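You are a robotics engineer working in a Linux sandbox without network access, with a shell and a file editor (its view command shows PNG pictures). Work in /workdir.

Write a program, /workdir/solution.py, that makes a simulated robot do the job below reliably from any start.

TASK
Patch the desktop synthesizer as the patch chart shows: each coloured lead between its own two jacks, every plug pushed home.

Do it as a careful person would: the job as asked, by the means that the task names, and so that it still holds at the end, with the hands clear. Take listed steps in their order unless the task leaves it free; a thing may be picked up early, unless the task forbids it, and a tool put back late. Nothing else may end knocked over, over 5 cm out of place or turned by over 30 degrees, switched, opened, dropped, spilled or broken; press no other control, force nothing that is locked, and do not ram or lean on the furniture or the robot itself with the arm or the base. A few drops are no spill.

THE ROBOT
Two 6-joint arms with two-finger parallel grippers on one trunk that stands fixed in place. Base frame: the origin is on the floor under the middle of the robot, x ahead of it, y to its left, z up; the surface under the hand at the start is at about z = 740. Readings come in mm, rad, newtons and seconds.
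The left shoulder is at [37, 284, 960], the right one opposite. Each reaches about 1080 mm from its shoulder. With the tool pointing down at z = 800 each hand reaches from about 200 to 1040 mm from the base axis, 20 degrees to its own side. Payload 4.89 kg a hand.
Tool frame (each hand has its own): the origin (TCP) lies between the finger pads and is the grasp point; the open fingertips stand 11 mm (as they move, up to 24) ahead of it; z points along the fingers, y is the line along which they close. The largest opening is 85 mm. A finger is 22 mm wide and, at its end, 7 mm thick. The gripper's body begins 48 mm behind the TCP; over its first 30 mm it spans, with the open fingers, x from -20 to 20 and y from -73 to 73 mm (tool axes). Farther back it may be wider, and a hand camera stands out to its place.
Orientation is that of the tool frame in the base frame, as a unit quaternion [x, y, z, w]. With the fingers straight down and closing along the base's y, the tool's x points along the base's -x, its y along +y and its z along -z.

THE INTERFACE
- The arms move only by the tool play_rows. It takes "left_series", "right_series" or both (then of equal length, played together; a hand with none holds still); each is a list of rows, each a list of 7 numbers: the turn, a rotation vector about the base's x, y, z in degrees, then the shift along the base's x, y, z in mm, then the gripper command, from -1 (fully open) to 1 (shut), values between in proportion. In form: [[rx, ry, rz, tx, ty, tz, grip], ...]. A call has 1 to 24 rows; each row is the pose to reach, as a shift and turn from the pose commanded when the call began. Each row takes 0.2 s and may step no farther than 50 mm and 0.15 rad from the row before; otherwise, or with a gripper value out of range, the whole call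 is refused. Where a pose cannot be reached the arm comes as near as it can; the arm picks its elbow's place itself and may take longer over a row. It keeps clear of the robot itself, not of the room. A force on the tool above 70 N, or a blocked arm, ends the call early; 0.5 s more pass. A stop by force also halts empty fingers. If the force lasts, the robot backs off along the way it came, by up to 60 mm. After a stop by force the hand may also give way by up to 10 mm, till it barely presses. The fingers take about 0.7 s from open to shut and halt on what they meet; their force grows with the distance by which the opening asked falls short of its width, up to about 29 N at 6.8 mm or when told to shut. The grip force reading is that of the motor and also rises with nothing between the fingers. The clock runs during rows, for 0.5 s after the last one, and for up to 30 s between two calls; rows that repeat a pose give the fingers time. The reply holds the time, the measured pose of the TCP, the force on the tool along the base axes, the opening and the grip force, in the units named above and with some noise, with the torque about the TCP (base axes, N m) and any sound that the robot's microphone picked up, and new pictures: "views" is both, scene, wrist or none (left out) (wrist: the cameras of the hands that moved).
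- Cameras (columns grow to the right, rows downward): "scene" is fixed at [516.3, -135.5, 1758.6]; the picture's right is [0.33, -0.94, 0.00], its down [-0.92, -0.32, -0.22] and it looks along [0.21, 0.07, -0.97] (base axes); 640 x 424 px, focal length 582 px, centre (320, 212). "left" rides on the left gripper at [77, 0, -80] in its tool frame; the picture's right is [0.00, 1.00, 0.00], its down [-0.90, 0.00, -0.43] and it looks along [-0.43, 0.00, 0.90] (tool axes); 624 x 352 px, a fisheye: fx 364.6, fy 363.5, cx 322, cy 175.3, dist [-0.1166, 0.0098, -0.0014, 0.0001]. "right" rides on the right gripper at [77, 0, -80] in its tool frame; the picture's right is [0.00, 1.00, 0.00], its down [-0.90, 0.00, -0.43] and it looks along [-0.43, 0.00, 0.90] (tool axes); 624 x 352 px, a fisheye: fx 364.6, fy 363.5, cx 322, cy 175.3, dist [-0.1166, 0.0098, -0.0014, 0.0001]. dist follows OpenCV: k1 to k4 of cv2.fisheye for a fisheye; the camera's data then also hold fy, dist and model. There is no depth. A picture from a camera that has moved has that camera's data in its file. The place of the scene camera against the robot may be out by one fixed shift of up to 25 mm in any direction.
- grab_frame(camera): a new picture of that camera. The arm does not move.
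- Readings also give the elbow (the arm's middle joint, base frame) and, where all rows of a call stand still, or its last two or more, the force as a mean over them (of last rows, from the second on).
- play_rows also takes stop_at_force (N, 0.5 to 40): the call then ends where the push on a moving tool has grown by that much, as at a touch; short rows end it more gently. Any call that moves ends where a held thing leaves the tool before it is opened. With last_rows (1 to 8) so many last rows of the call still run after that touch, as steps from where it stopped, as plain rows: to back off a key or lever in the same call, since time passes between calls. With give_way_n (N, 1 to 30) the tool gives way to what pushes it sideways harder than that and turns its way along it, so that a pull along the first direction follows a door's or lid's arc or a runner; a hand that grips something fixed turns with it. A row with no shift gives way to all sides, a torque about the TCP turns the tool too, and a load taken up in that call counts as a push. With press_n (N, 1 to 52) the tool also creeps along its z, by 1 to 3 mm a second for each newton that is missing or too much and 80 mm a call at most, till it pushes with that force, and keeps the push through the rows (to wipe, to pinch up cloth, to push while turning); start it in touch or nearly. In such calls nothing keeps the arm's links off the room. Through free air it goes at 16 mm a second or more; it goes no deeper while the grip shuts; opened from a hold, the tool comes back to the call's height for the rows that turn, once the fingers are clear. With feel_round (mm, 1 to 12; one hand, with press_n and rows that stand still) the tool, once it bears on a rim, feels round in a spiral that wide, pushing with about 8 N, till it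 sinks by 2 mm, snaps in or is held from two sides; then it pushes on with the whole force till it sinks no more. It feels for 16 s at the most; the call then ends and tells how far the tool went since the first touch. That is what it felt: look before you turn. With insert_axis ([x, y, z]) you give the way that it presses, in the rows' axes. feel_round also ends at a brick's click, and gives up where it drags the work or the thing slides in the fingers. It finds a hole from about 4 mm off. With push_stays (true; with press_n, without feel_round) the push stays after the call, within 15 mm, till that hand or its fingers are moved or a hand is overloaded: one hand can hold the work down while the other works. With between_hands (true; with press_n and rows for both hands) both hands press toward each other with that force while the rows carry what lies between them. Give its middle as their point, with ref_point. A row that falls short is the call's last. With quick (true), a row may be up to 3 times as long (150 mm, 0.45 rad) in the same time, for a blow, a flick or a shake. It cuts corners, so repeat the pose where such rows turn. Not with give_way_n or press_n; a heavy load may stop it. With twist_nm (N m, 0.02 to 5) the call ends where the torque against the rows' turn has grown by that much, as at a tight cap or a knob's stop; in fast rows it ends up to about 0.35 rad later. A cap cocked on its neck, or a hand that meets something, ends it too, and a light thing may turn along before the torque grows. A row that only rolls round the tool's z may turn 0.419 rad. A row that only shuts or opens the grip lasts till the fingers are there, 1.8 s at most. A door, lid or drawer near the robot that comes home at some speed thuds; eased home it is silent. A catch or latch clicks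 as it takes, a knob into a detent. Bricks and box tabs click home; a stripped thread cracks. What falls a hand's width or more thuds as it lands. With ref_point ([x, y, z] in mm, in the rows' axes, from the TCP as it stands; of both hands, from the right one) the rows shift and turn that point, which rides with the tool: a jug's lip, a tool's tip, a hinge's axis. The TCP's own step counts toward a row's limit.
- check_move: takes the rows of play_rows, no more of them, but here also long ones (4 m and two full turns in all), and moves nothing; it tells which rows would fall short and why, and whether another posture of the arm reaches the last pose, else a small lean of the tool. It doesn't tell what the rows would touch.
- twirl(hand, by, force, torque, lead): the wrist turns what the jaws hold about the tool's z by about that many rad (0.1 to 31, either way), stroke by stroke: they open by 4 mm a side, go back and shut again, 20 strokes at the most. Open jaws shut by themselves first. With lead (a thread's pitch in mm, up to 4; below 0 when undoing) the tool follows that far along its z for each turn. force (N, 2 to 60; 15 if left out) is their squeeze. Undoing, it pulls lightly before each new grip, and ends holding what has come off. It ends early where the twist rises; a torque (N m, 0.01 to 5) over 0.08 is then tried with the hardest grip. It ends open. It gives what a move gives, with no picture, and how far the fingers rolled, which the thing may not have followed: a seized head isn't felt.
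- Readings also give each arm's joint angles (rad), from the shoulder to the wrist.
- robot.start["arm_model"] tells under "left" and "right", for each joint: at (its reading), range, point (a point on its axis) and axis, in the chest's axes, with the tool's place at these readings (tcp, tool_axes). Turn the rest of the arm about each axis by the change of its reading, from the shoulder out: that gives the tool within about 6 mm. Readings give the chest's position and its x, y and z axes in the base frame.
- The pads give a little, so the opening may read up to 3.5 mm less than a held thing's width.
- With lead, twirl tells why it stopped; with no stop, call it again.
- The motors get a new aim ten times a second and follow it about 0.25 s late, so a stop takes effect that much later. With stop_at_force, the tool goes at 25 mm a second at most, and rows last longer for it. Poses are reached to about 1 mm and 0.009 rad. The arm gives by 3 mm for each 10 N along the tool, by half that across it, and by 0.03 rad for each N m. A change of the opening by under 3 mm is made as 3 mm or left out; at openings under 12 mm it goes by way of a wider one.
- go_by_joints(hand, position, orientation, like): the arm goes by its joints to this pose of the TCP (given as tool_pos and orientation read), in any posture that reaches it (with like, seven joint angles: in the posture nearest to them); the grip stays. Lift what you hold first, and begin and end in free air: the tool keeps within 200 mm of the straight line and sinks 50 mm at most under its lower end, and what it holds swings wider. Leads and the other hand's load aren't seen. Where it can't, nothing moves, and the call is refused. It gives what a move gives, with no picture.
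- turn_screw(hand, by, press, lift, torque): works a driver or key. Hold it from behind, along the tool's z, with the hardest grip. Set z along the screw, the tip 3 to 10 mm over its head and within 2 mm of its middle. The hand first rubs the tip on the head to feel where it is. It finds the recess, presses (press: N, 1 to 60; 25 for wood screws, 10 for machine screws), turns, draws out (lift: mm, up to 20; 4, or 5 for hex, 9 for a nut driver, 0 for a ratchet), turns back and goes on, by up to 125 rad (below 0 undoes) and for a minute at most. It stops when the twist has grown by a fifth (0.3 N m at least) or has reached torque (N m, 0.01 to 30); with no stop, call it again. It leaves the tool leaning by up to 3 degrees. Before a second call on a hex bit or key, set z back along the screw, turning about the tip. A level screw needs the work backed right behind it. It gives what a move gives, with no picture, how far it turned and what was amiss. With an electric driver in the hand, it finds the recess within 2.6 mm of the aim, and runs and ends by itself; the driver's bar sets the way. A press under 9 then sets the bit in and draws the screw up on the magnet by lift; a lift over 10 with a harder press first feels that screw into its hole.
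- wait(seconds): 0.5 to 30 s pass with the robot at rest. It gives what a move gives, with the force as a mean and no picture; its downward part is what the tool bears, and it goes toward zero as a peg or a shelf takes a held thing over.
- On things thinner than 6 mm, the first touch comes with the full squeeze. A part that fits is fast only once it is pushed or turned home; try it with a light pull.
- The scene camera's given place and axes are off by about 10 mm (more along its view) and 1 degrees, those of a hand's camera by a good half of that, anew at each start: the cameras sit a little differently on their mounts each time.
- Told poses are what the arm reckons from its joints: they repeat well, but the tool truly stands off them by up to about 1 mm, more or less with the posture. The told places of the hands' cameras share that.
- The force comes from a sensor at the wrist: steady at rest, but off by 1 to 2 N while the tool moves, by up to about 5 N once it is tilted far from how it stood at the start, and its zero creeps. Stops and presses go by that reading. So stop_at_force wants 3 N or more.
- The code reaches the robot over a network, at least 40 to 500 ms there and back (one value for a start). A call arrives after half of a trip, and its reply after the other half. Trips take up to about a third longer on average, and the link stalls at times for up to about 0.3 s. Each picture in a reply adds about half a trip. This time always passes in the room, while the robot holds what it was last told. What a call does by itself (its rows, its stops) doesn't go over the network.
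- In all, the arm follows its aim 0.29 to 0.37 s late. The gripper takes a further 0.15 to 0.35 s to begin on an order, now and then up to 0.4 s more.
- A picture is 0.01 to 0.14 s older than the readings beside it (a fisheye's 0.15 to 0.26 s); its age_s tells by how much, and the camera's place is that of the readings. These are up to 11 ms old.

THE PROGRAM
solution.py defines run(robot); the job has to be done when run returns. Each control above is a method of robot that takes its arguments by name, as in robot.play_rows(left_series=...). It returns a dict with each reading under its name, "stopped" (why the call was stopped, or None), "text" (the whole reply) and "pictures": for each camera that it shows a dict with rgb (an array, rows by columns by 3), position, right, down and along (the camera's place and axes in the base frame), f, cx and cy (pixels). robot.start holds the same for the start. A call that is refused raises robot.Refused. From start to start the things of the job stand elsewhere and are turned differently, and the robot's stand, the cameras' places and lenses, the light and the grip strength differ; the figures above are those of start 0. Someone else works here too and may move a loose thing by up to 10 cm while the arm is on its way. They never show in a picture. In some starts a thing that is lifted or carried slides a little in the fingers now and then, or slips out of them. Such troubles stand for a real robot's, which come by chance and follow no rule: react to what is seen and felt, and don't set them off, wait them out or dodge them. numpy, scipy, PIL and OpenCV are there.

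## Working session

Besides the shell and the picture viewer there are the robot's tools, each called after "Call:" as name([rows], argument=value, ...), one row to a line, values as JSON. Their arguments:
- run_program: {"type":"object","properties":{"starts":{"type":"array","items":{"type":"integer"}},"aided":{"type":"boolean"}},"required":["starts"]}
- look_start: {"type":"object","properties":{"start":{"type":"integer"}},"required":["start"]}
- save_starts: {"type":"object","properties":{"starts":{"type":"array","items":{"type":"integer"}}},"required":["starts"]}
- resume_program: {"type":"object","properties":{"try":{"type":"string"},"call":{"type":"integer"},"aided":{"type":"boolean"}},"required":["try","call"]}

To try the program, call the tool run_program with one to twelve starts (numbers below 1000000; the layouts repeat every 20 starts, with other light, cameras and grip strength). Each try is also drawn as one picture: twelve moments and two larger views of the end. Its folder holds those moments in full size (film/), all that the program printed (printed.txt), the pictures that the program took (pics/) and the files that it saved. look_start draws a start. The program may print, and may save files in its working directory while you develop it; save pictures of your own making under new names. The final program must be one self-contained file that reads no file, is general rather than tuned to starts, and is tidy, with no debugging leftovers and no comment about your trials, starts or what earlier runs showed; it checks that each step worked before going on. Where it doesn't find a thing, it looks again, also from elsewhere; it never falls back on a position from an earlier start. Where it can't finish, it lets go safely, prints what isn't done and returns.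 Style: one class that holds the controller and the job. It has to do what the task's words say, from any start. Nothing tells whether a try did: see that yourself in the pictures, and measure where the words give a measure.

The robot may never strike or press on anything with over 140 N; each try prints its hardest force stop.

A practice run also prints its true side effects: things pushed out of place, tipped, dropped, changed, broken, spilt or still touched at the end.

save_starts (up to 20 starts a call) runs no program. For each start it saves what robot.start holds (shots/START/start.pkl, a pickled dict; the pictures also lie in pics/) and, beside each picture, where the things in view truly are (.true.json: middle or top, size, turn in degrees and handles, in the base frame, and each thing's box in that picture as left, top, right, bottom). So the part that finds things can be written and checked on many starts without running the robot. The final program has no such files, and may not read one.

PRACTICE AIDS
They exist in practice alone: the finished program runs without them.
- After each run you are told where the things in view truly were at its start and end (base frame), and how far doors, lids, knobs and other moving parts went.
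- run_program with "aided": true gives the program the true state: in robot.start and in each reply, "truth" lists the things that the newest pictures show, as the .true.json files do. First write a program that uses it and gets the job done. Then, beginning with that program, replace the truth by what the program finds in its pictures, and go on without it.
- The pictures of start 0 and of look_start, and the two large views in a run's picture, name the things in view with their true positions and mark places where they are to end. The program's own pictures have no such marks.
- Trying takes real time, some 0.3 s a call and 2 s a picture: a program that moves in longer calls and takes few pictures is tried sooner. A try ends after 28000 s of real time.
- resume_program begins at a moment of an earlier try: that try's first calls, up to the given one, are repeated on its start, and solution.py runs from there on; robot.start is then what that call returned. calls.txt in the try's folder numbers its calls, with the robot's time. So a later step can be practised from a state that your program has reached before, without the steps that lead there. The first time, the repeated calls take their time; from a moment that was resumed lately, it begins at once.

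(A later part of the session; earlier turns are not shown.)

```bash
cd /workdir && sed -n 421,1000p p1_job.py
```

```text
        self.set_fingers(hand, NARROW)
        self.hold[hand] = None
        self.shift(hand, 45 * unit(0.3 * UP - self.aim[hand][1][:, 2]), 15)

    # Laying a plug down

    def free_place(self, hand, colour, near, jack, half, carry):
        """An open place near a plug's pose, within the lead's reach of a jack, where a plug can be taken well.

        half is the half width of the patch wanted; carry(place) gives the poses by which the hand gets it there.
        """
        axes, mouths = turn("z", self.synth[3]), jack_points(self.synth)
        middles = plane_points(self.synth[:3], axes, 300, 420, 15).reshape(-1, 3)
        on_panel = wall_distance(self.synth, middles) < 0
        middles[:, 2] = np.where(on_panel, self.synth[2], TABLE)
        patches = middles[:, None] + plane_points(np.zeros(3), axes, half, half, half / 5).reshape(-1, 3)
        desk = np.max([sample(open_desk(view, colour), project(view, patches)) for view in self.desk_views], axis=0)
        desk *= wall_distance(self.synth, patches) > 5
        panel = (wall_distance(self.synth, patches) < -5) & ((patches - self.synth[:3]) @ axes[:, 0] < 35)
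        taken = self.plugged | ({jack} - {None})
        for other in taken:
            panel &= length(patches - mouths[other]) > 30
        bare = np.where(on_panel, panel.mean(1) * (colour != "white"), desk.mean(1))
        beyond = np.zeros(len(middles)) if jack is None else length((middles - mouths[jack]) * LEVEL) - TETHER
        cost = 300 * (1 - bare) + 0.1 * length(middles - near.middle) + np.maximum(beyond + half / 2, 0)
        choices = [(cost[i] - 10 * pin @ near.pin + 5 * pin[0], i, k) for i in np.argsort(cost)[:250] if bare[i] > 0.6
                   for k, pin in enumerate(circle(12))]
        boxes = self.room() + self.standing_plugs(70, taken)
        for _, i, k in sorted(choices):
            pin = circle(12)[k]
            place = plug_at(middles[i] + PLUG_RADIUS * UP + BODY / 2 * pin, pin)
            later = tool_pose(hold_on_plug(45, 5), place.shoulder, pin, np.cross(UP, -pin))
            joints, _, rest = self.margins(hand, [later, *carry(place)], NARROW, boxes)
            if joints.min() > 12 and rest[0] > half / 2 and rest.min() > 4:
                self.note("place", place.middle, k * 30, "bare", bare[i], "beyond", beyond[i])
                return place
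        raise RuntimeError(f"there is no free place for the {colour} plug")

    def lay_down(self, hand, colour, near):
        """Put the held plug down where it can be taken afresh."""
        def carry(place):
            return [tool_pose(self.hold[hand], place.shoulder, place.pin, np.cross(UP, -place.pin))]

        place = self.free_place(hand, colour, near, next(iter(self.seated(colour)), None), 25, carry)
        tcp, axes = carry(place)[0]
        tcp = tcp + max(2 - self.margins(hand, [(tcp, axes)], SHUT, self.room())[1][0], 1) * UP
        self.travel(hand, (tcp + 30 * UP, axes), 25)
        self.glide(hand, (tcp, axes), 8)
        self.let_go(hand)
        self.lying[colour] = [place]

    def hanging_pose(self, hand, point, facing):
        """The pose that lets the far end of the held lead hang down to a point."""
        ahead = unit((facing - self.shoulder[hand]) * LEVEL)
        return tool_pose(self.hold[hand], point + HANG * UP - 25 * ahead, -UP, np.cross(UP, ahead))

    def lay_out(self, hand, colour, far_end, jack):
        """Lift the whole lead, and lay its far plug where it will stay while the held one goes to the jack."""
        def carry(place):
            foot = place.middle - PLUG_RADIUS * UP
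            steps = ((15, max(self.synth[2] + 80 - foot[2], 0)), (15, -12), (-45, -50), (-135, -140))
            return [self.hanging_pose(hand, foot + along * place.pin + height * UP, foot) for along, height in steps]

        place = self.free_place(hand, colour, far_end, jack, 40, carry)
        above, *laying = carry(place)
        self.travel(hand, self.hanging_pose(hand, far_end.middle * LEVEL + (self.synth[2] + 80) * UP, place.middle), 30)
        self.glide(hand, above, 25, rest=6)
        for pose in laying:
            self.glide(hand, pose, 12)
        self.lying[colour] = [place]

    # Leads that lie under the synthesizer

    def draw_out(self, hand, plug, plugs):
        """Pull the held plug along its own line till no part of the lead can be under the synthesizer."""
        behind = np.arange(BODY, LOOP, 5)
        under = [behind[wall_distance(self.synth, end.middle - behind[:, None] * end.pin) < 5] for end in plugs]
        far = min(1.4 * (LOOP - np.concatenate(under).min(initial=LOOP)), 220)
        tcp, axes = self.aim[hand]
        path = [(tcp - 15 * UP + by * unit(plug.pin * LEVEL), axes) for by in np.arange(0, far, 5)]
        if len(path) < 2:
            return False
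        clear = np.min(self.margins(hand, path, SHUT, self.room(), self.hold[hand]), axis=0) > 0
        self.note("draw", far, clear.sum())
        self.play(hand, path[:max(np.cumprod(clear).sum(), 1)], stop_at_force=6)
        return True

    def free_from_foot(self, colour, plugs):
        """Where a lead lies looped round a foot, tip the synthesizer with both hands and set it down beside it."""
        axes = turn("z", self.synth[3])
        feet = self.synth[:3] + FEET @ axes.T
        folded = len(plugs) == 2 and plugs[0].pin @ plugs[1].pin > 0.9 and length(plugs[0].middle - plugs[1].middle) < 60
        if not folded or loop_distance(plugs, feet).min() > 20:
            return False
        ends = np.array([plug.middle + s * plug.pin for plug in sum(self.lying.values(), []) for s in (-BODY, BODY)])
        back = self.synth[:3] + SYNTH_HALF * [[1, -1, -1], [1, 1, -1]] @ axes.T
        shifts = [by for by in (circle(24) * np.arange(20, 46, 5)[:, None, None]).reshape(-1, 3)
                  if wall_distance(self.synth, ends - by).min() > 6 and box_distance(self.room()[3:], back + by).min() > 12
                  and length((self.synth[:3] + by - self.first_place) * LEVEL) < 47]
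        if not shifts:
            raise RuntimeError(f"there is no room to free the {colour} lead")
        by = max(shifts, key=lambda by: min(loop_distance(plugs, feet + by).min(), 42) - 0.05 * length(by)
                 + 0.1 * min(wall_distance(self.synth, ends - by).min(), 60))
        self.note("free from foot", loop_distance(plugs, feet), by, loop_distance(plugs, feet + by))
        self.move_synth(by, np.sign(FEET[loop_distance(plugs, feet).argmin(), 0]))
        return True

    def move_synth(self, by, end):
        """Squeeze the synthesizer's cheeks toward its front (end -1) or back (1), lift that end and slide it."""
        axes = turn("z", self.synth[3])
        inward = {hand: -SIDE[hand] * axes[:, 1] for hand in HANDS}
        for hand in HANDS:
            self.park(hand)
        for hand in HANDS:
            self.opening[hand] = SHUT
            z, y = unit(inward[hand] - UP), SIDE[hand] * axes[:, 0]
            tool = np.array([np.cross(y, z), y, z]).T
            touch = self.synth[:3] + axes @ [30 * end, 0, -15] - (SYNTH_HALF[1] + 6) * inward[hand]
            tcp = touch - tool @ [-FINGER_HALF, 0, FINGER_TIP]
            self.travel(hand, (tcp + 60 * UP - 20 * inward[hand], tool))
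            self.glide(hand, (tcp, tool), 15, rest=2)
        unloaded = {hand: self.force(hand) for hand in HANDS}

        def move(together=0.0, squeeze=0.0, rows=2):
            self.send({hand: [(tcp + min(k / rows, 1) * (together + squeeze * inward[hand]), tool) for k in range(1, rows + 3)]
                       for hand, (tcp, tool) in self.aim.items()})
            return min((unloaded[hand] - self.force(hand)) @ inward[hand] for hand in HANDS)

        if not any(move(squeeze=step) > 22 for step in [6] + [2] * 8):
            raise RuntimeError("the hands got no hold on the synthesizer")
        move(16 * UP, rows=4)
        move(by, rows=8)
        move(-15 * UP, rows=8)
        move(squeeze=-20, rows=4)
        move(80 * UP, rows=4)
        self.synth = self.synth + [*by, 0]
        self.look_at_synth("right")

    # Plugging in

    def plan_insertion(self, hand, jack, hold):
        """The best yaw of the hand for pushing a held plug into a jack, or None."""
        yaws = self.synth[3] + np.arange(-100, 101, 10)
        mouth = jack_points(self.synth)[jack]
        home, above = ([tool_pose(hold, mouth + height * UP, -UP, turn("z", yaw)[:, 1]) for yaw in yaws] for height in (0, 45))
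        joints, _, rest = self.margins(hand, home, NARROW, self.room() + self.standing_plugs())
        joints = np.minimum(joints, self.margins(hand, above, NARROW, self.room())[0])
        cables = self.margins(hand, home, NARROW, self.standing_plugs(80))[2]
        cost = 0.1 * abs(yaws - self.synth[3]) - 0.4 * np.minimum(cables, 10) - 0.1 * np.minimum(joints, 25)
        cost[(joints < 0) | (rest < -1)] = np.inf
        return yaws[cost.argmin()] if np.isfinite(cost.min()) else None

    def register(self, view, jack):
        """Where a jack is, by the rings that a close view shows."""
        index, pixels = jack_sightings(view, self.synth, 6, 0.75)
        mouths = jack_points(self.synth)
        near = length(mouths[index] - mouths[jack]) < 100
        index, pixels = index[near], pixels[near]
        if len(index) == 0:
            raise RuntimeError("the jacks aren't where they were")

        def misfit(x):
            return np.concatenate([(project(view, mouths[index] + x) - pixels).ravel(), x * [0.2, 0.2, 0.5]])

        fit = least_squares(misfit, np.zeros(3), loss="soft_l1", f_scale=0.5)
        self.note("registered", index, fit.x, fit.fun)
        return mouths[jack] + fit.x

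    def insert(self, hand, colour, jack):
        """Feel for the jack's hole with the held plug's pin, and push till the plug snaps home."""
        hold = self.hold[hand]
        yaw = self.plan_insertion(hand, jack, hold)
        if yaw is None:
            raise RuntimeError(f"the {hand} hand can't bring the {colour} plug to its jack")
        ahead, side = turn("z", yaw).T[:2]
        mouth = jack_points(self.synth)[jack]

        def pose(offset, depth):
            return tool_pose(hold, mouth + offset + (PIN - depth) * UP, -UP, side)

        def push_in(offset):
            """Press on while the pin sinks, giving way to the side; tells how deep it got and whether it snapped."""
            for goal in (3.5, 7.5, 11, PIN + 7, PIN + 10):
                for _ in range(3):
                    heard = self.glide(hand, pose(offset, goal), 4, rest=2)
                    tcp, axes = self.pose(hand)
                    depth = (mouth - tcp - axes @ (hold.shoulder + PIN * hold.pin))[2]
                    force = self.force(hand) - unloaded
                    self.note("  press", offset @ turn("z", yaw), goal, "tip", [0, 0, -depth], "force", force @ turn("z", yaw), "snap" in heard)
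                    if "snap" in heard:
                        self.glide(hand, pose(offset, depth + 1), 4, rest=1)
                        return depth, True
                    if force[2] > (8.5 if depth < 3 else 12 if depth < 9 else 26):
                        return depth, False
                    if goal < 5 or length(force[:2]) < 1.2:
                        break
                    offset = offset + np.clip(force * LEVEL / 2.5, -1.5, 1.5)
            return depth, False

        self.note("insert", colour, JACKS[jack], "yaw", yaw)
        self.travel(hand, pose(0, -30), 30, rest=2, picture=True)
        if not self.grips_plug(hand):
            raise RuntimeError(f"the {colour} plug has slid in the fingers")
        mouth = self.register(self.view(hand, 150), jack)
        self.glide(hand, pose(0, -4), 10, rest=2)
        unloaded = self.force(hand)
        lag = (pose(0, -4)[0] - self.pose(hand)[0]) * LEVEL
        vain_pushes = 0
        for x, y in PECKS:
            offset = lag + x * ahead + y * side
            if x or y:
                self.glide(hand, pose(offset, -4), 4)
            depth, snapped = push_in(offset)
            if snapped:
                self.plugged.add(jack)
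                self.let_go(hand)
                return
            self.glide(hand, pose(offset, -4), 6)
            vain_pushes += depth > 9
            if vain_pushes == 2:
                break
        self.glide(hand, pose(0, -30), 10)
        raise RuntimeError(f"the {colour} plug didn't go into its jack")

    # The job

    def next_jack(self, colour, plug):
        """Of a lead's free jacks, the one in the far row, else the nearer one."""
        free = [jack for jack in self.patch[colour] if jack not in self.plugged]
        return min(free, key=lambda jack: (JACKS[jack][1], length(jack_points(self.synth)[jack] - plug.middle)))

    def dragged(self, plug, jack):
        """Where a plug will lie once the lead's other end has been taken to the jack."""
        mouth = jack_points(self.synth)[jack]
        away = (plug.middle - mouth) * LEVEL
        return plug_at(plug.shoulder - max(length(away) - TETHER, 0) * unit(away), plug.pin)

    def pick(self, colour, plugs):
        """The loose plug that is best to take, as seen closely, with its grasp and the views; None if none can be."""
        jack = self.next_jack(colour, plugs[0])
        options = [(plug, self.choose_grasp(HANDS, plug, jack)) for plug in plugs]
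        for plug, grasp in sorted(options, key=lambda o: o[1].cost - 30 * o[0].score if o[1] else np.inf):
            hand = grasp.hand if grasp else self.nearer_hand(plug.middle)
            plug, views = self.examine(hand, colour, plug)
            grasp = self.choose_grasp([hand], plug, jack)
            if grasp:
                return plug, grasp, views
        return None

    def unplug(self, colour):
        """Pull a lead's seated plug out again, to get at its other end; gives the hand and the jack."""
        jack = self.seated(colour)[0]
        plug = plug_at(jack_points(self.synth)[jack], -UP)
        self.plugged.remove(jack)
        try:
            grasp = self.choose_grasp(HANDS, plug, jack)
            if not grasp:
                raise RuntimeError(f"neither {colour} plug can be grasped")
            self.take(grasp, colour, plug, [])
        finally:
            if not any(self.hold.values()):
                self.plugged.add(jack)
        return grasp.hand, jack

    def advance(self, colour):
        """Take the next step with a lead: free it, move one of its plugs to a better place, or seat one."""
        self.desk_views = []
        plugs = self.search(colour)
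        if self.free_from_foot(colour, plugs):
            return
        picked = self.pick(colour, plugs) if plugs else None
        if picked:
            plug, grasp, views = picked
            hand, jack = grasp.hand, self.next_jack(colour, plug)
            others = [other for other in plugs if length(other.middle - plug.middle) > 11][-1:]
            self.taken_from = plug
            self.take(grasp, colour, plug, views)
            if not grasp.direct:
                self.lay_down(hand, colour, plug)
                self.lying[colour] += others
                return
            self.lying[colour] = [self.dragged(other, jack) for other in others]
            if not self.seated(colour):
                drawn = self.draw_out(hand, plug, [plug] + others)
                if drawn or not others or wall_distance(self.synth, self.lying[colour][0].middle) < 60:
                    self.lay_out(hand, colour, (others + [plug])[0], jack)
        elif self.seated(colour):
            self.taken_from = plug_at(self.beside_synth(self.nearer_hand(jack_points(self.synth)[self.seated(colour)[0]])), -UP)
            hand, jack = self.unplug(colour)
            self.lay_out(hand, colour, (plugs + [self.taken_from])[0], jack)
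        else:
            raise RuntimeError(f"no {colour} plug can be {'grasped' if plugs else 'found'}")
        self.insert(hand, colour, jack)

    def recover(self, colour):
        """After a failed step: lay down what a hand still holds, get clear, and make sure of the synthesizer."""
        for hand in HANDS:
            try:
                if self.hold[hand] is not None:
                    self.set_fingers(hand, SHUT)
                    if self.readings[hand + "_opening"] > 2:
                        self.lay_down(hand, colour, self.taken_from)
            except RuntimeError as trouble:
                print(f"{colour}: {trouble}")
            self.hold[hand] = None
            if self.opening[hand] == SHUT:
                self.set_fingers(hand, NARROW)
            if self.pose(hand)[0][2] < self.synth[2] + 60:
                self.shift(hand, 50 * UP, 15)
        self.look_at_synth(self.nearer_hand(self.synth[:3] * [1, -1, 1]))

    def inspect(self):
        """Look at the panel, and forget every plug that isn't seen home in its jack."""
        hand = "left" if self.synth[1] > 0 else "right"
        self.look_at_synth(hand)
        axes = turn("z", self.synth[3])
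        views = [self.look(hand, self.jack_field(), 260, axes @ [-0.7, y, 0.65], self.synth[3]) for y in (-0.5, 0, 0.5)]
        for colour, jack in [(colour, jack) for colour in COLOURS for jack in self.seated(colour)]:
            body = jack_points(self.synth)[jack] + np.arange(0, BODY - 3, 1.0)[:, None] * UP
            fill = np.max([sample(likeness(view, colour), project(view, body)) for view in views], axis=0)
            self.note("inspected", colour, jack, fill.mean(), fill[:2].mean())
            if fill.mean() < 0.6:
                self.plugged.remove(jack)

    def survey(self):
        self.synth = self.locate_synth()
        for hand in HANDS:
            self.calibrate_camera(hand)
            if self.chart is None:
                self.study_chart(hand)
        if self.chart is None:
            raise RuntimeError("the chart couldn't be read")
        self.first_place = self.synth[:3]
        for place in map(self.beside_synth, HANDS[::-1]):
            views = self.overview(place)
            for colour in COLOURS:
                self.lying[colour] = max(self.lying[colour], self.loose_plugs(views, colour, place, (230, 260)), key=len)
        self.note("surveyed", {colour: [plug.middle.round() for plug in plugs] for colour, plugs in self.lying.items()})

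    def order(self):
        """Leads whose jacks lie far from their own side go first: they need the bare panel to lay a plug on."""
        def far_across(colour):
            side = SIDE[self.nearer_hand(self.lying[colour][0].middle)] if self.lying[colour] else 0
            return SYNTH_HALF[1] - max(side * JACK_AT[self.patch[colour], 1]) > TETHER - 80

        return sorted(COLOURS, key=lambda colour: not far_across(colour))

    def work(self):
        self.survey()
        order = self.order()
        for _ in range(2):
            for colour in order:
                for _ in range(6):
                    if len(self.seated(colour)) == 2:
                        break
                    try:
                        self.advance(colour)
                    except RuntimeError as trouble:
                        print(f"{colour}: {trouble}")
                        self.recover(colour)
            self.inspect()
            if len(self.plugged) == 2 * len(COLOURS):
                break
        for hand in HANDS:
            self.park(hand)
        print("plugged", len(self.plugged))


def run(robot):
    Patcher(robot).work()
```

```bash
cd /workdir && cat p2_dev.py sm.py vw.py
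```

```text
# ---- development hooks ----
import pickle, time, traceback, os
np.set_printoptions(precision=2, suppress=True, linewidth=200)
def fmt(w):
    if isinstance(w, SimpleNamespace):
        if hasattr(w,'score'): return 'mid %s head %.0f el %.1f sc %.2f %s'%(w.middle.round(1),np.degrees(np.arctan2(w.pin[1],w.pin[0]))%360,np.degrees(np.arcsin(w.pin[2])),w.score,w.scores)+(' free z %.1f el %.1f sc %.2f'%(w.free.middle[2],np.degrees(np.arcsin(w.free.pin[2])),w.free.score) if hasattr(w,'free') else '')
        if hasattr(w,'slant'): return '%s slant %s depth %s side_z %.2f cost %.1f'%(w.hand,w.slant,w.depth,w.side[2],w.cost)
        if hasattr(w,'shoulder'): return 'hold %s %.1f'%(w.shoulder.round(1),np.degrees(np.arctan2(w.pin[2],w.pin[0])))
    if isinstance(w,list): return str(np.array(w))
    if isinstance(w,(float,np.floating)): return '%.2f'%w
    return str(w)
class Spy:
    def __init__(s,r): s.r=r; s.start=r.start; s.Refused=r.Refused; s.n=0; s.truth={}; s.clock=0
    def __getattr__(s,name):
        def call(**k):
            rep=getattr(s.r,name)(**k); s.n+=1; s.clock=rep.get('clock',s.clock)
            if rep.get('truth') is not None: s.truth=rep['truth']
            return rep
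        return call
class Dev(Patcher):
    def __init__(s,robot):
        super().__init__(Spy(robot)); s.f=open('notes.txt','w'); s.nv=0; os.makedirs('views',exist_ok=True)
    def note(s,*words):
        t='[%d|%.0f|v%d] '%(s.robot.n,s.robot.clock,s.nv)+' '.join(map(fmt,words))
        p=[w for w in words if isinstance(w,SimpleNamespace) and hasattr(w,'score')]
        T=[x for x in s.robot.truth if 'plug' in x['name']]
        if p and T:
            c=p[0].shoulder-10*p[0].pin; x=min(T,key=lambda x:length(x['centre']-c)); e=c-x['centre']
            t+=' || %s along %.1f side %.1f z %.1f tilt %s'%(x['name'][:3],e@p[0].pin,np.cross(p[0].pin,e)[2],e[2],x['tilt'])
        s.f.write(t+'\n'); s.f.flush()
    def view(s,hand,distance):
        v=super().view(hand,distance); s.nv+=1
        d=SimpleNamespace(**{k:x for k,x in vars(v).items() if k!='told'}); d.hand=hand; d.tool=s.pose(hand); d.truth=s.robot.truth; d.hold=s.hold[hand]; d.synth=s.synth; d.call=s.robot.n; d.opening=s.readings[hand+'_opening']; d.plugged=set(s.plugged); d.chart=s.chart
        pickle.dump(d,open('views/%03d.pkl'%s.nv,'wb')); return v
    def play(s,hand,poses,rest=0,picture=False,**o):
        try: r=super().play(hand,poses,rest,picture,**o)
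        except RuntimeError as e: s.note('PLAY',e); raise
        if picture and s.hold[hand] is not None:
            T=[x for x in s.robot.truth if 'plug' in x['name']]; tcp,ax=s.pose(hand); h=s.hold[hand]
            if T:
                c=tcp+ax@(h.shoulder-10*h.pin); x=min(T,key=lambda x:length(x['centre']-c))
                s.note('    held truth',x['name'][:3],'true-est',np.array(x['centre'])-c,'tilt',x['tilt'],'yaw',x['yaw'],'est tilt %.1f'%np.degrees(np.arccos(abs((ax@h.pin)[2]))),'open',s.readings[hand+'_opening'])
        return r
    def advance(s,colour):
        pickle.dump({k:getattr(s,k) for k in ('mount','cast','synth','chart','patch','plugged','lying','first_place','opening')},open('state_%d.pkl'%s.robot.n,'wb'))
        s.note('==== advance',colour)
        try: return super().advance(colour)
        except RuntimeError as e: s.note('TROUBLE',e); raise
def run(robot):
    d=Dev(robot); t=time.time()
    try: d.work()
    except Exception: d.note(traceback.format_exc()); print(traceback.format_exc()[-200:])
    print('clock',d.robot.clock,'real',round(time.time()-t))
import sys,re
lines=open(sys.argv[1]+'/notes.txt').read().split('\n')
lo,hi=(int(sys.argv[2]),int(sys.argv[3])) if len(sys.argv)>3 else (0,1e9)
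out=[];n=0
for l in lines:
    m=re.match(r'\[(\d+)\|',l)
    if m: n=int(m[1])
    if not lo<=n<=hi: continue
    if any(k in l for k in ('candidate','closed','registered','====','chart','calibrated',' down ')): continue
    if 'press' in l:
        t=re.search(r'\] ([\d.]+) tip \[(.*?)\] force \[(.*?)\] (\w+)',l); s=' %g>%.1f/%.0fN%s'%(float(t[1]),-float(t[2].split()[2]),float(t[3].split()[2]),'!' if t[4]=='True' else '')
        if out and 'PRESS' in out[-1]: out[-1]=(out[-1]+s)[:200]
        else: out.append(l.split(']')[0]+'] PRESS'+s)
        continue
    l=re.sub(r' free z.*?\|\|',' ||',l); l=re.sub(r' +',' ',l).replace('held truth','H').replace('true-est ','')
    if ' H ' in l and out and (' H ' in out[-1] or 'PRESS' in out[-1]): continue
    out.append(l[:170])
print('\n'.join(out))
from job import *
import pickle,sys,glob
def load(run,n): return pickle.load(open(glob.glob(f'runs/{run}*')[0]+'/views/%03d.pkl'%n,'rb'))
def outline(im,v,sh,pin,k,o,col=(0,255,255)):
    side=unit(np.cross(pin,sh-v.pos))
    pts=[(14,0),(14,1.75),(0,1.75),(0,5.9),(-24,5.9),(-24,3.6),(-34,2.4)]; pts=pts+[(s,-t) for s,t in pts[::-1]]
    P=(project(v,np.array([sh+s*pin+t*side for s,t in pts]))-o+0.5)*k-0.5
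    cv2.polylines(im,[P.round().astype(np.int32)],True,col,1,cv2.LINE_AA)
def crop(v,centre,w,h,k,gamma=1):
    c=project(v,centre).round().astype(int); o=c-[w//2,h//2]
    im=cv2.getRectSubPix(v.rgb[...,::-1].copy(),(w,h),(o[0]+(w-1)/2,o[1]+(h-1)/2))
    im=(255*(im/255.)**gamma).astype(np.uint8)
    return cv2.resize(im,None,fx=k,fy=k,interpolation=cv2.INTER_CUBIC),o
def grid(ims,cols,out='tmp/a.png'):
    ims=list(ims)
    while len(ims)%cols: ims.append(ims[0]*0)
    cv2.imwrite(out,np.vstack([np.hstack(ims[i:i+cols]) for i in range(0,len(ims),cols)]))
def held(v):
    tcp,ax=v.tool; return tcp+ax@v.hold.shoulder, ax@v.hold.pin
```

Call:
run_program(starts=[0,2,7,15,17,5,8,3], aided=true)

```text
start 0: the program ran to its end; ended at 1835 s after 650 calls; force stops 1, the hardest at 70 N; side effects: synth was pushed out of place; synth yellow lead is still touched; picture: runs/015_start0/film.png
truly, at the start (base frame, mm): red synth lead middle [783.0, -330.0, 742.0]; red mini plug middle [665.0, -354.0, 746.0], turned 111.0 degrees; red mini plug middle [680.0, -391.0, 746.0], turned 111.0 degrees; blue synth lead middle [722.0, 114.0, 742.0]; blue mini plug middle [607.0, 131.0, 746.0], turned 82.0 degrees; blue mini plug middle [602.0, 91.0, 746.0], turned 82.0 degrees; yellow synth lead middle [836.0, -480.0, 742.0]; yellow mini plug middle [725.0, -435.0, 746.0], turned 77.0 degrees; yellow mini plug middle [716.0, -474.0, 746.0], turned 77.0 degrees; green synth lead middle [800.0, 68.0, 742.0]; green mini plug middle [681.0, 86.0, 746.0], turned 91.0 degrees; green mini plug middle [682.0, 46.0, 746.0], turned 91.0 degrees; white synth lead middle [726.0, 255.0, 742.0]; white mini plug middle [607.0, 248.0, 746.0], turned 103.0 degrees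; white mini plug middle [616.0, 209.0, 746.0], turned 103.0 degrees; valve middle [611.0, 370.0, 791.0], turned -90.0 degrees
truly, at the end (base frame, mm): red synth lead middle [632.0, -473.0, 743.0]; red mini plug middle [530.0, -385.0, 732.0], turned 60.0 degrees; red mini plug middle [514.0, -513.0, 746.0], turned 94.0 degrees; blue synth lead middle [560.0, -421.0, 708.0]; blue mini plug middle [651.0, -390.0, 804.0], turned -123.0 degrees; blue mini plug middle [543.0, -412.0, 507.0], turned 60.0 degrees; yellow synth lead middle [638.0, -434.0, 829.0]; yellow mini plug middle [678.0, -417.0, 802.0], turned 125.0 degrees; yellow mini plug middle [567.0, -343.0, 803.0], turned 152.0 degrees; green synth lead middle [811.0, 63.0, 743.0]; green mini plug middle [703.0, 46.0, 746.0], turned 116.0 degrees; green mini plug middle [692.0, 27.0, 746.0], turned 100.0 degrees; white synth lead middle [702.0, 125.0, 745.0]; white mini plug middle [630.0, 11.0, 746.0], turned 150.0 degrees; white mini plug middle [610.0, 199.0, 748.0], turned 66.0 degrees; desktop synthesizer middle [663.0, -377.0, 774.0], turned -55.0 degrees
red: there is no free place for the red plug
red: there is no free place for the red plug
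red: there is no free place for the red plug
red: there is no free place for the red plug
red: there is no free place for the red plug
red: there is no free place for the red plug
green: there is no free place for the green plug
green: there is no free place for the green plug
green: there is no free place for the green plug
green: there is no free place for the green plug
green: there is no free place for the green plug
green: there is no free place for the green plug
white: the jacks aren't where they were
white: there is no free place for the white plug
white: there is no free place for the white plug
white: there is no free place for the white plug
white: there is no free place for the white plug
white: there is no free place for the white plug
red: there is no free place for the red plug
red: there is no free place for the red plug
red: there is no free place for the red plug
red: there is no free place for the red plug
red: there is no free place for the red plug
red: there is no free place for the red plug
green: there is no free place for the green plug
green: there is no free place for the green plug
green: the fingers met something beside the green plug
green: the fingers met something beside the green plug
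green: the fingers met something beside the green plug
green: the fingers met something beside the green plug
blue: a move fell short (stopped in row 3 (right hand): the force on the tool passed its limit at 70 N (the readings are from after the stop); the commanded pose is now the measured one)
blue: a move fell short (None)
^^^^^^^^^^^^^^^^^^^^^^^^^^^^^^^^^^^^^^^^^^^^^^
  File "solution.py", line 524, in send
    raise RuntimeError(f"a move fell short ({self.readings['stopped']})")
RuntimeError: a move fell short (None)

clock 1834.9 real 2526

start 2: the program ran to its end; ended at 2663 s after 880 calls; force stops 0; side effects: none; picture: runs/015_start2/film.png
truly, at the start (base frame, mm): red synth lead middle [775.0, -248.0, 742.0]; red mini plug middle [678.0, -178.0, 746.0], turned 64.0 degrees; red mini plug middle [661.0, -214.0, 746.0], turned 64.0 degrees; blue synth lead middle [639.0, 293.0, 744.0]; blue mini plug middle [553.0, 372.0, 746.0], turned 53.0 degrees; blue mini plug middle [529.0, 340.0, 746.0], turned 53.0 degrees; yellow synth lead middle [671.0, -166.0, 744.0]; yellow mini plug middle [553.0, -161.0, 746.0], turned 96.0 degrees; yellow mini plug middle [557.0, -201.0, 746.0], turned 96.0 degrees; green synth lead middle [748.0, 356.0, 742.0]; green mini plug middle [629.0, 357.0, 746.0], turned 99.0 degrees; green mini plug middle [635.0, 317.0, 746.0], turned 99.0 degrees; white synth lead middle [673.0, 434.0, 742.0]; white mini plug middle [556.0, 455.0, 746.0], turned 90.0 degrees; white mini plug middle [555.0, 415.0, 746.0], turned 90.0 degrees; valve middle [581.0, 570.0, 791.0], turned -90.0 degrees
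truly, at the end (base frame, mm): red synth lead middle [777.0, -258.0, 742.0]; red mini plug middle [679.0, -178.0, 746.0], turned 64.0 degrees; red mini plug middle [660.0, -244.0, 746.0], turned 63.0 degrees; blue synth lead middle [647.0, 157.0, 819.0]; blue mini plug middle [550.0, 171.0, 800.0], turned 68.0 degrees; blue mini plug middle [618.0, 55.0, 800.0], turned 101.0 degrees; yellow synth lead middle [673.0, -167.0, 744.0]; yellow mini plug middle [553.0, -161.0, 746.0], turned 96.0 degrees; yellow mini plug middle [561.0, -200.0, 746.0], turned 92.0 degrees; green synth lead middle [694.0, 257.0, 766.0]; green mini plug middle [620.0, 365.0, 746.0], turned -102.0 degrees; green mini plug middle [646.0, 261.0, 746.0], turned -124.0 degrees; white synth lead middle [646.0, 12.0, 854.0]; white mini plug middle [584.0, -36.0, 800.0], turned 66.0 degrees; white mini plug middle [570.0, 47.0, 800.0], turned 99.0 degrees; valve middle [511.0, 570.0, 791.0], turned -90.0 degrees
 there is no free place for the red plug
red: there is no free place for the red plug
red: there is no free place for the red plug
red: there is no free place for the red plug
red: there is no free place for the red plug
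red: there is no free place for the red plug
green: there is no free place for the green plug
green: there is no free place for the green plug
green: there is no free place for the green plug
green: there is no free place for the green plug
green: there is no free place for the green plug
green: the fingers met something beside the green plug
blue: there is no free place for the blue plug
yellow: there is no free place for the yellow plug
yellow: there is no free place for the yellow plug
yellow: there is no free place for the yellow plug
yellow: there is no free place for the yellow plug
yellow: there is no free place for the yellow plug
yellow: there is no free place for the yellow plug
red: there is no free place for the red plug
red: there is no free place for the red plug
red: there is no free place for the red plug
red: there is no free place for the red plug
red: there is no free place for the red plug
red: there is no free place for the red plug
green: there is no free place for the green plug
green: there is no free place for the green plug
green: a move fell short (stopped in row 18 (left hand): the force on the tool changed by as much as was asked; the commanded pose now lies on the row's line, as far along as the tool got)
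green: a move fell short (stopped in row 19 (left hand): the force on the tool changed by as much as was asked; the commanded pose now lies on the row's line, as far along as the tool got)
green: a move fell short (stopped in row 18 (left hand): the force on the tool changed by as much as was asked; the commanded pose now lies on the row's line, as far along as the tool got)
green: there is no free place for the green plug
yellow: there is no free place for the yellow plug
yellow: there is no free place for the yellow plug
yellow: there is no free place for the yellow plug
yellow: there is no free place for the yellow plug
yellow: there is no free place for the yellow plug
yellow: there is no free place for the yellow plug
white: the white plug isn't where it was seen
white: the white plug isn't where it was seen
white: the white plug has moved
white: the white plug has moved
white: the white plug isn't where it was seen
white: the fingers didn't close on the white plug alone
plugged 2
clock 2662.8 real 3333

start 7: the program ran to its end; ended at 2028 s after 678 calls; force stops 0; side effects: synth green lead a on the floor; synth green lead b on the floor; picture: runs/015_start7/film.png
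truly, at the start (base frame, mm): red synth lead middle [845.0, -355.0, 742.0]; red mini plug middle [732.0, -314.0, 746.0], turned 80.0 degrees; red mini plug middle [725.0, -354.0, 746.0], turned 80.0 degrees; blue synth lead middle [786.0, 171.0, 742.0]; blue mini plug middle [681.0, 230.0, 746.0], turned 70.0 degrees; blue mini plug middle [668.0, 192.0, 746.0], turned 70.0 degrees; yellow synth lead middle [736.0, -419.0, 742.0]; yellow mini plug middle [635.0, -355.0, 746.0], turned 67.0 degrees; yellow mini plug middle [619.0, -391.0, 746.0], turned 67.0 degrees; green synth lead middle [718.0, 42.0, 742.0]; green mini plug middle [629.0, 122.0, 746.0], turned 58.0 degrees; green mini plug middle [607.0, 88.0, 746.0], turned 58.0 degrees; white synth lead middle [767.0, 274.0, 742.0]; white mini plug middle [652.0, 307.0, 746.0], turned 84.0 degrees; white mini plug middle [647.0, 267.0, 746.0], turned 84.0 degrees; valve middle [611.0, 420.0, 791.0], turned -90.0 degrees
truly, at the end (base frame, mm): red synth lead middle [850.0, -368.0, 742.0]; red mini plug middle [734.0, -315.0, 746.0], turned 75.0 degrees; red mini plug middle [743.0, -353.0, 746.0], turned 61.0 degrees; blue synth lead middle [793.0, -43.0, 851.0]; blue mini plug middle [743.0, -125.0, 800.0], turned 85.0 degrees; blue mini plug middle [709.0, 5.0, 800.0], turned -106.0 degrees; yellow synth lead middle [774.0, -91.0, 875.0]; yellow mini plug middle [738.0, -167.0, 800.0], turned 78.0 degrees; yellow mini plug middle [704.0, -37.0, 800.0], turned 131.0 degrees; green synth lead middle [504.0, 217.0, 5.0]; white synth lead middle [758.0, -169.0, 858.0]; white mini plug middle [686.0, -204.0, 800.0], turned 72.0 degrees; white mini plug middle [695.0, -120.0, 800.0], turned 84.0 degrees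; valve middle [611.0, 420.0, 791.0], turned -90.0 degrees; valve middle [681.0, 420.0, 791.0], turned -90.0 degrees; valve holder middle [646.0, 420.0, 751.0], turned -90.0 degrees
red: there is no free place for the red plug
red: there is no free place for the red plug
red: there is no free place for the red plug
red: there is no free place for the red plug
red: there is no free place for the red plug
red: there is no free place for the red plug
green: there is no free place for the green plug
green: there is no free place for the green plug
green: no green plug can be found
green: no green plug can be found
green: no green plug can be found
red: there is no free place for the red plug
red: there is no free place for the red plug
red: there is no free place for the red plug
red: there is no free place for the red plug
red: there is no free place for the red plug
red: there is no free place for the red plug
green: no green plug can be found
green: no green plug can be found
green: no green plug can be found
green: no green plug can be found
green: no green plug can be found
green: no green plug can be found
white: the white plug isn't where it was seen
white: the white plug isn't where it was seen
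white: the white plug isn't where it was seen
white: the white plug isn't where it was seen
white: the white plug isn't where it was seen
white: the white plug has moved
plugged 4
clock 2027.4 real 2517

start 15: the program ran to its end; ended at 1846 s after 671 calls; force stops 0; side effects: none; picture: runs/015_start15/film.png
truly, at the start (base frame, mm): red synth lead middle [679.0, -211.0, 742.0]; red mini plug middle [564.0, -242.0, 746.0], turned 115.0 degrees; red mini plug middle [580.0, -278.0, 746.0], turned 115.0 degrees; blue synth lead middle [666.0, 90.0, 742.0]; blue mini plug middle [549.0, 115.0, 746.0], turned 87.0 degrees; blue mini plug middle [547.0, 75.0, 746.0], turned 87.0 degrees; yellow synth lead middle [692.0, -371.0, 742.0]; yellow mini plug middle [572.0, -365.0, 746.0], turned 97.0 degrees; yellow mini plug middle [577.0, -404.0, 746.0], turned 97.0 degrees; green synth lead middle [836.0, 90.0, 742.0]; green mini plug middle [719.0, 97.0, 746.0], turned 90.0 degrees; green mini plug middle [719.0, 57.0, 746.0], turned 90.0 degrees; white synth lead middle [836.0, 227.0, 742.0]; white mini plug middle [719.0, 254.0, 746.0], turned 87.0 degrees; white mini plug middle [717.0, 214.0, 746.0], turned 87.0 degrees; desktop synthesizer middle [737.0, -147.0, 772.0], turned -93.0 degrees
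truly, at the end (base frame, mm): red synth lead middle [617.0, -165.0, 742.0]; red mini plug middle [536.0, -245.0, 746.0], turned 151.0 degrees; red mini plug middle [587.0, -291.0, 746.0], turned 161.0 degrees; blue synth lead middle [742.0, -87.0, 872.0]; blue mini plug middle [726.0, -146.0, 800.0], turned 85.0 degrees; blue mini plug middle [684.0, -18.0, 800.0], turned -115.0 degrees; yellow synth lead middle [731.0, -157.0, 829.0]; yellow mini plug middle [682.0, -60.0, 800.0], turned -25.0 degrees; yellow mini plug middle [723.0, -188.0, 800.0], turned 91.0 degrees; green synth lead middle [826.0, 118.0, 742.0]; green mini plug middle [705.0, 141.0, 746.0], turned 88.0 degrees; green mini plug middle [720.0, 48.0, 746.0], turned 103.0 degrees; white synth lead middle [725.0, -157.0, 877.0]; white mini plug middle [673.0, -228.0, 800.0], turned 80.0 degrees; white mini plug middle [678.0, -144.0, 800.0], turned 90.0 degrees; valve middle [561.0, 370.0, 791.0], turned -90.0 degrees
red: there is no free place for the red plug
red: there is no free place for the red plug
red: there is no free place for the red plug
red: there is no free place for the red plug
red: there is no free place for the red plug
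red: there is no free place for the red plug
green: there is no free place for the green plug
green: there is no free place for the green plug
green: there is no free place for the green plug
green: there is no free place for the green plug
green: there is no free place for the green plug
red: there is no free place for the red plug
red: there is no free place for the red plug
red: there is no free place for the red plug
red: there is no free place for the red plug
red: there is no free place for the red plug
red: there is no free place for the red plug
green: there is no free place for the green plug
green: there is no free place for the green plug
green: there is no free place for the green plug
green: there is no free place for the green plug
green: there is no free place for the green plug
green: there is no free place for the green plug
white: the left hand can't look at [888.  52. 862.]
white: the white plug has moved
white: the left hand can't look at [861.  63. 822.]
white: the white plug has moved
white: the white plug isn't where it was seen
white: the white plug has moved
plugged 4
clock 1846.2 real 2559

start 17: the program ran to its end; ended at 2025 s after 687 calls; force stops 0; side effects: synth red lead a on the floor; synth red lead b on the floor; picture: runs/015_start17/film.png
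truly, at the start (base frame, mm): red synth lead middle [664.0, -130.0, 742.0]; red mini plug middle [547.0, -102.0, 746.0], turned 87.0 degrees; red mini plug middle [545.0, -142.0, 746.0], turned 87.0 degrees; blue synth lead middle [803.0, 338.0, 742.0]; blue mini plug middle [683.0, 331.0, 746.0], turned 103.0 degrees; blue mini plug middle [692.0, 292.0, 746.0], turned 103.0 degrees; yellow synth lead middle [814.0, -289.0, 742.0]; yellow mini plug middle [695.0, -280.0, 746.0], turned 95.0 degrees; yellow mini plug middle [698.0, -320.0, 746.0], turned 95.0 degrees; green synth lead middle [823.0, 243.0, 742.0]; green mini plug middle [704.0, 244.0, 746.0], turned 98.0 degrees; green mini plug middle [710.0, 205.0, 746.0], turned 99.0 degrees; white synth lead middle [701.0, 355.0, 742.0]; white mini plug middle [599.0, 329.0, 746.0], turned 91.0 degrees; white mini plug middle [599.0, 289.0, 746.0], turned 91.0 degrees; desktop synthesizer middle [712.0, -7.0, 772.0], turned -97.0 degrees
truly, at the end (base frame, mm): blue synth lead middle [751.0, 32.0, 858.0]; blue mini plug middle [667.0, 80.0, 800.0], turned 58.0 degrees; blue mini plug middle [700.0, -51.0, 800.0], turned 83.0 degrees; yellow synth lead middle [729.0, -17.0, 858.0]; yellow mini plug middle [662.0, 38.0, 800.0], turned -38.0 degrees; yellow mini plug middle [695.0, -93.0, 800.0], turned 88.0 degrees; green synth lead middle [810.0, 244.0, 742.0]; green mini plug middle [697.0, 204.0, 746.0], turned 120.0 degrees; green mini plug middle [712.0, 179.0, 746.0], turned 112.0 degrees; white synth lead middle [701.0, 355.0, 742.0]; white mini plug middle [599.0, 329.0, 746.0], turned 91.0 degrees; white mini plug middle [599.0, 289.0, 746.0], turned 91.0 degrees; valve middle [561.0, 520.0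, 791.0], turned -90.0 degrees; valve middle [631.0, 520.0, 791.0], turned -90.0 degrees; valve holder middle [596.0, 520.0, 751.0], turned -90.0 degrees; cassette middle [606.0, -675.0, 775.0], turned -177.0 degrees
red: there is no free place for the red plug
red: there is no free place for the red plug
red: no red plug can be found
red: no red plug can be found
red: no red plug can be found
green: there is no free place for the green plug
green: there is no free place for the green plug
green: there is no free place for the green plug
green: there is no free place for the green plug
green: there is no free place for the green plug
green: there is no free place for the green plug
white: the white plug isn't where it was seen
white: the white plug isn't where it was seen
white: the white plug isn't where it was seen
white: the white plug isn't where it was seen
white: the white plug isn't where it was seen
white: the white plug isn't where it was seen
red: no red plug can be found
red: no red plug can be found
red: no red plug can be found
red: no red plug can be found
red: no red plug can be found
red: no red plug can be found
green: there is no free place for the green plug
green: there is no free place for the green plug
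green: there is no free place for the green plug
green: there is no free place for the green plug
green: there is no free place for the green plug
green: there is no free place for the green plug
white: the white plug isn't where it was seen
white: the white plug isn't where it was seen
white: the white plug isn't where it was seen
white: the white plug isn't where it was seen
white: the white plug isn't where it was seen
white: the white plug isn't where it was seen
plugged 4
clock 2025.3 real 2658

start 5: the program ran to its end; ended at 1926 s after 717 calls; force stops 0; side effects: none; picture: runs/015_start5/film.png
truly, at the start (base frame, mm): red synth lead middle [893.0, -365.0, 742.0]; red mini plug middle [783.0, -356.0, 746.0], turned 117.0 degrees; red mini plug middle [801.0, -391.0, 746.0], turned 117.0 degrees; blue synth lead middle [938.0, 130.0, 742.0]; blue mini plug middle [827.0, 175.0, 746.0], turned 77.0 degrees; blue mini plug middle [818.0, 134.0, 746.0], turned 79.0 degrees; yellow synth lead middle [775.0, -406.0, 742.0]; yellow mini plug middle [657.0, -391.0, 746.0], turned 123.0 degrees; yellow mini plug middle [679.0, -424.0, 746.0], turned 123.0 degrees; green synth lead middle [795.0, 160.0, 742.0]; green mini plug middle [681.0, 122.0, 746.0], turned 118.0 degrees; green mini plug middle [700.0, 87.0, 746.0], turned 118.0 degrees; white synth lead middle [903.0, 255.0, 742.0]; white mini plug middle [784.0, 261.0, 746.0], turned 96.0 degrees; white mini plug middle [788.0, 222.0, 746.0], turned 96.0 degrees; valve middle [661.0, 370.0, 791.0], turned -90.0 degrees
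truly, at the end (base frame, mm): red synth lead middle [867.0, -418.0, 742.0]; red mini plug middle [779.0, -355.0, 746.0], turned 100.0 degrees; red mini plug middle [749.0, -467.0, 746.0], turned 123.0 degrees; blue synth lead middle [835.0, -29.0, 814.0]; blue mini plug middle [783.0, -148.0, 800.0], turned 102.0 degrees; blue mini plug middle [737.0, 59.0, 746.0], turned -98.0 degrees; yellow synth lead middle [778.0, -411.0, 742.0]; yellow mini plug middle [656.0, -396.0, 746.0], turned 118.0 degrees; yellow mini plug middle [685.0, -425.0, 746.0], turned 123.0 degrees; green synth lead middle [796.0, 169.0, 742.0]; green mini plug middle [682.0, 122.0, 746.0], turned 119.0 degrees; green mini plug middle [703.0, 103.0, 746.0], turned 115.0 degrees; white synth lead middle [903.0, 255.0, 742.0]; white mini plug middle [784.0, 261.0, 746.0], turned 96.0 degrees; white mini plug middle [788.0, 222.0, 746.0], turned 97.0 degrees; valve middle [731.0, 370.0, 791.0], turned -90.0 degrees
red: there is no free place for the red plug
red: there is no free place for the red plug
red: there is no free place for the red plug
red: there is no free place for the red plug
red: there is no free place for the red plug
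green: there is no free place for the green plug
green: there is no free place for the green plug
green: there is no free place for the green plug
green: there is no free place for the green plug
green: there is no free place for the green plug
green: there is no free place for the green plug
yellow: there is no free place for the yellow plug
yellow: there is no free place for the yellow plug
yellow: there is no free place for the yellow plug
yellow: there is no free place for the yellow plug
yellow: there is no free place for the yellow plug
yellow: there is no free place for the yellow plug
white: the white plug isn't where it was seen
white: the white plug isn't where it was seen
white: the white plug has moved
white: the white plug has moved
white: the white plug isn't where it was seen
white: the white plug isn't where it was seen
red: there is no free place for the red plug
red: there is no free place for the red plug
red: there is no free place for the red plug
red: there is no free place for the red plug
red: there is no free place for the red plug
red: there is no free place for the red plug
green: there is no free place for the green plug
green: there is no free place for the green plug
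green: there is no free place for the green plug
green: there is no free place for the green plug
~~~~^^^^^^^^^^^^^^^^^^^^^^^^^^^^^^^^^^^^^^^^^^^^^^^^^^
  File "solution.py", line 618, in travel
    raise RuntimeError(f"the {hand} hand has no free way")
RuntimeError: the left hand has no free way

clock 1926.4 real 2633

start 8: the program ran to its end; ended at 2857 s after 1034 calls; force stops 0; side effects: none; picture: runs/015_start8/film.png
truly, at the start (base frame, mm): red synth lead middle [779.0, -327.0, 742.0]; red mini plug middle [661.0, -308.0, 746.0], turned 91.0 degrees; red mini plug middle [661.0, -348.0, 746.0], turned 91.0 degrees; blue synth lead middle [907.0, 150.0, 742.0]; blue mini plug middle [789.0, 169.0, 746.0], turned 90.0 degrees; blue mini plug middle [789.0, 129.0, 746.0], turned 90.0 degrees; yellow synth lead middle [923.0, -378.0, 742.0]; yellow mini plug middle [803.0, -373.0, 746.0], turned 97.0 degrees; yellow mini plug middle [808.0, -413.0, 746.0], turned 97.0 degrees; green synth lead middle [772.0, 90.0, 742.0]; green mini plug middle [659.0, 130.0, 746.0], turned 80.0 degrees; green mini plug middle [652.0, 91.0, 746.0], turned 80.0 degrees; white synth lead middle [810.0, 193.0, 742.0]; white mini plug middle [706.0, 227.0, 746.0], turned 63.0 degrees; white mini plug middle [688.0, 191.0, 746.0], turned 63.0 degrees; valve middle [661.0, 420.0, 791.0], turned -90.0 degrees
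truly, at the end (base frame, mm): red synth lead middle [858.0, 30.0, 830.0]; red mini plug middle [790.0, 29.0, 800.0], turned -65.0 degrees; red mini plug middle [796.0, -12.0, 800.0], turned 98.0 degrees; blue synth lead middle [894.0, -300.0, 744.0]; blue mini plug middle [772.0, -412.0, 746.0], turned -14.0 degrees; blue mini plug middle [937.0, -128.0, 746.0], turned 170.0 degrees; yellow synth lead middle [831.0, -59.0, 818.0]; yellow mini plug middle [749.0, -19.0, 800.0], turned 0.0 degrees; yellow mini plug middle [815.0, -137.0, 800.0], turned 101.0 degrees; green synth lead middle [600.0, -177.0, 608.0]; green mini plug middle [671.0, -135.0, 746.0], turned -51.0 degrees; white synth lead middle [784.0, -39.0, 810.0]; white mini plug middle [761.0, -102.0, 800.0], turned 99.0 degrees; white mini plug middle [690.0, -11.0, 747.0], turned 46.0 degrees; valve middle [661.0, 420.0, 791.0], turned -90.0 degrees; valve middle [731.0, 420.0, 791.0], turned -90.0 degrees
red: there is no free place for the red plug
red: there is no free place for the red plug
red: there is no free place for the red plug
red: there is no free place for the red plug
red: there is no free place for the red plug
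red: there is no free place for the red plug
green: there is no free place for the green plug
green: there is no free place for the green plug
green: there is no free place for the green plug
green: there is no free place for the green plug
green: there is no free place for the green plug
green: there is no free place for the green plug
blue: there is no free place for the blue plug
blue: there is no free place for the blue plug
blue: there is no free place for the blue plug
blue: there is no free place for the blue plug
white: the white plug didn't go into its jack
white: the white plug didn't go into its jack
white: the white plug has moved
white: the white plug has moved
green: there is no free place for the green plug
green: there is no free place for the green plug
green: there is no free place for the green plug
green: there is no free place for the green plug
green: there is no free place for the green plug
green: there is no free place for the green plug
blue: there is no free place for the blue plug
blue: there is no free place for the blue plug
blue: there is no free place for the blue plug
blue: there is no free place for the blue plug
blue: there is no free place for the blue plug
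blue: there is no free place for the blue plug
white: the white plug has moved
white: the white plug has moved
white: the white plug has moved
white: the white plug has moved
white: the white plug has moved
white: a move fell short (stopped in row 12 (right hand): the force on the tool changed by as much as was asked; the commanded pose now lies on the row's line, as far along as the tool got)
white: the right hand has no free way
plugged 4
clock 2856.8 real 3968

start 3: the program ran to its end; ended at 2753 s after 905 calls; force stops 0; side effects: none; picture: runs/015_start3/film.png
truly, at the start (base frame, mm): red synth lead middle [795.0, -324.0, 743.0]; red mini plug middle [676.0, -300.0, 746.0], turned 109.0 degrees; red mini plug middle [689.0, -338.0, 746.0], turned 109.0 degrees; blue synth lead middle [699.0, 180.0, 747.0]; blue mini plug middle [590.0, 226.0, 746.0], turned 76.0 degrees; blue mini plug middle [580.0, 188.0, 746.0], turned 75.0 degrees; yellow synth lead middle [716.0, -296.0, 742.0]; yellow mini plug middle [599.0, -319.0, 746.0], turned 111.0 degrees; yellow mini plug middle [613.0, -357.0, 746.0], turned 111.0 degrees; green synth lead middle [808.0, 207.0, 743.0]; green mini plug middle [698.0, 162.0, 746.0], turned 124.0 degrees; green mini plug middle [718.0, 127.0, 746.0], turned 116.0 degrees; white synth lead middle [793.0, 210.0, 745.0]; white mini plug middle [680.0, 247.0, 746.0], turned 86.0 degrees; white mini plug middle [672.0, 207.0, 746.0], turned 81.0 degrees; valve middle [631.0, 420.0, 791.0], turned -90.0 degrees
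truly, at the end (base frame, mm): red synth lead middle [806.0, -323.0, 745.0]; red mini plug middle [659.0, -403.0, 746.0], turned 122.0 degrees; blue synth lead middle [646.0, 19.0, 786.0]; blue mini plug middle [533.0, 105.0, 746.0], turned -11.0 degrees; yellow synth lead middle [680.0, -119.0, 823.0]; yellow mini plug middle [616.0, -5.0, 800.0], turned -35.0 degrees; yellow mini plug middle [674.0, -127.0, 800.0], turned 95.0 degrees; green synth lead middle [778.0, -262.0, 771.0]; green mini plug middle [657.0, -359.0, 747.0], turned -63.0 degrees; green mini plug middle [758.0, -98.0, 796.0], turned 176.0 degrees; white synth lead middle [683.0, -149.0, 836.0]; white mini plug middle [623.0, -89.0, 800.0], turned 92.0 degrees; white mini plug middle [629.0, -173.0, 800.0], turned -129.0 degrees; valve middle [561.0, 420.0, 791.0], turned -90.0 degrees; valve middle [631.0, 420.0, 791.0], turned -90.0 degrees; valve holder middle [596.0, 420.0, 751.0], turned -90.0 degrees
red: there is no free place for the red plug
red: there is no free place for the red plug
red: there is no free place for the red plug
red: there is no free place for the red plug
red: there is no free place for the red plug
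red: there is no free place for the red plug
green: there is no free place for the green plug
green: there is no free place for the green plug
green: there is no free place for the green plug
green: there is no free place for the green plug
blue: a move fell short (stopped in row 15 (left hand): the force on the tool changed by as much as was asked; the commanded pose now lies on the row's line, as far along as the tool got)
blue: there is no free place for the blue plug
blue: there is no free place for the blue plug
blue: there is no free place for the blue plug
blue: there is no free place for the blue plug
blue: there is no free place for the blue plug
red: a move fell short (stopped in row 24 (right hand): the force on the tool changed by as much as was asked; the commanded pose now lies on the row's line, as far along as the tool got)
red: a move fell short (stopped in row 24 (right hand): the force on the tool changed by as much as was asked; the commanded pose now lies on the row's line, as far along as the tool got)
red: there is no free place for the red plug
red: there is no free place for the red plug
red: there is no free place for the red plug
red: there is no free place for the red plug
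green: there is no free place for the green plug
green: there is no free place for the green plug
green: there is no free place for the green plug
green: there is no free place for the green plug
green: there is no free place for the green plug
green: there is no free place for the green plug
blue: there is no free place for the blue plug
blue: there is no free place for the blue plug
blue: there is no free place for the blue plug
blue: there is no free place for the blue plug
blue: there is no free place for the blue plug
blue: there is no free place for the blue plug
white: no white plug can be found
white: no white plug can be found
white: no white plug can be found
white: no white plug can be found
white: no white plug can be found
white: no white plug can be found
plugged 2
clock 2752.7 real 4050
```

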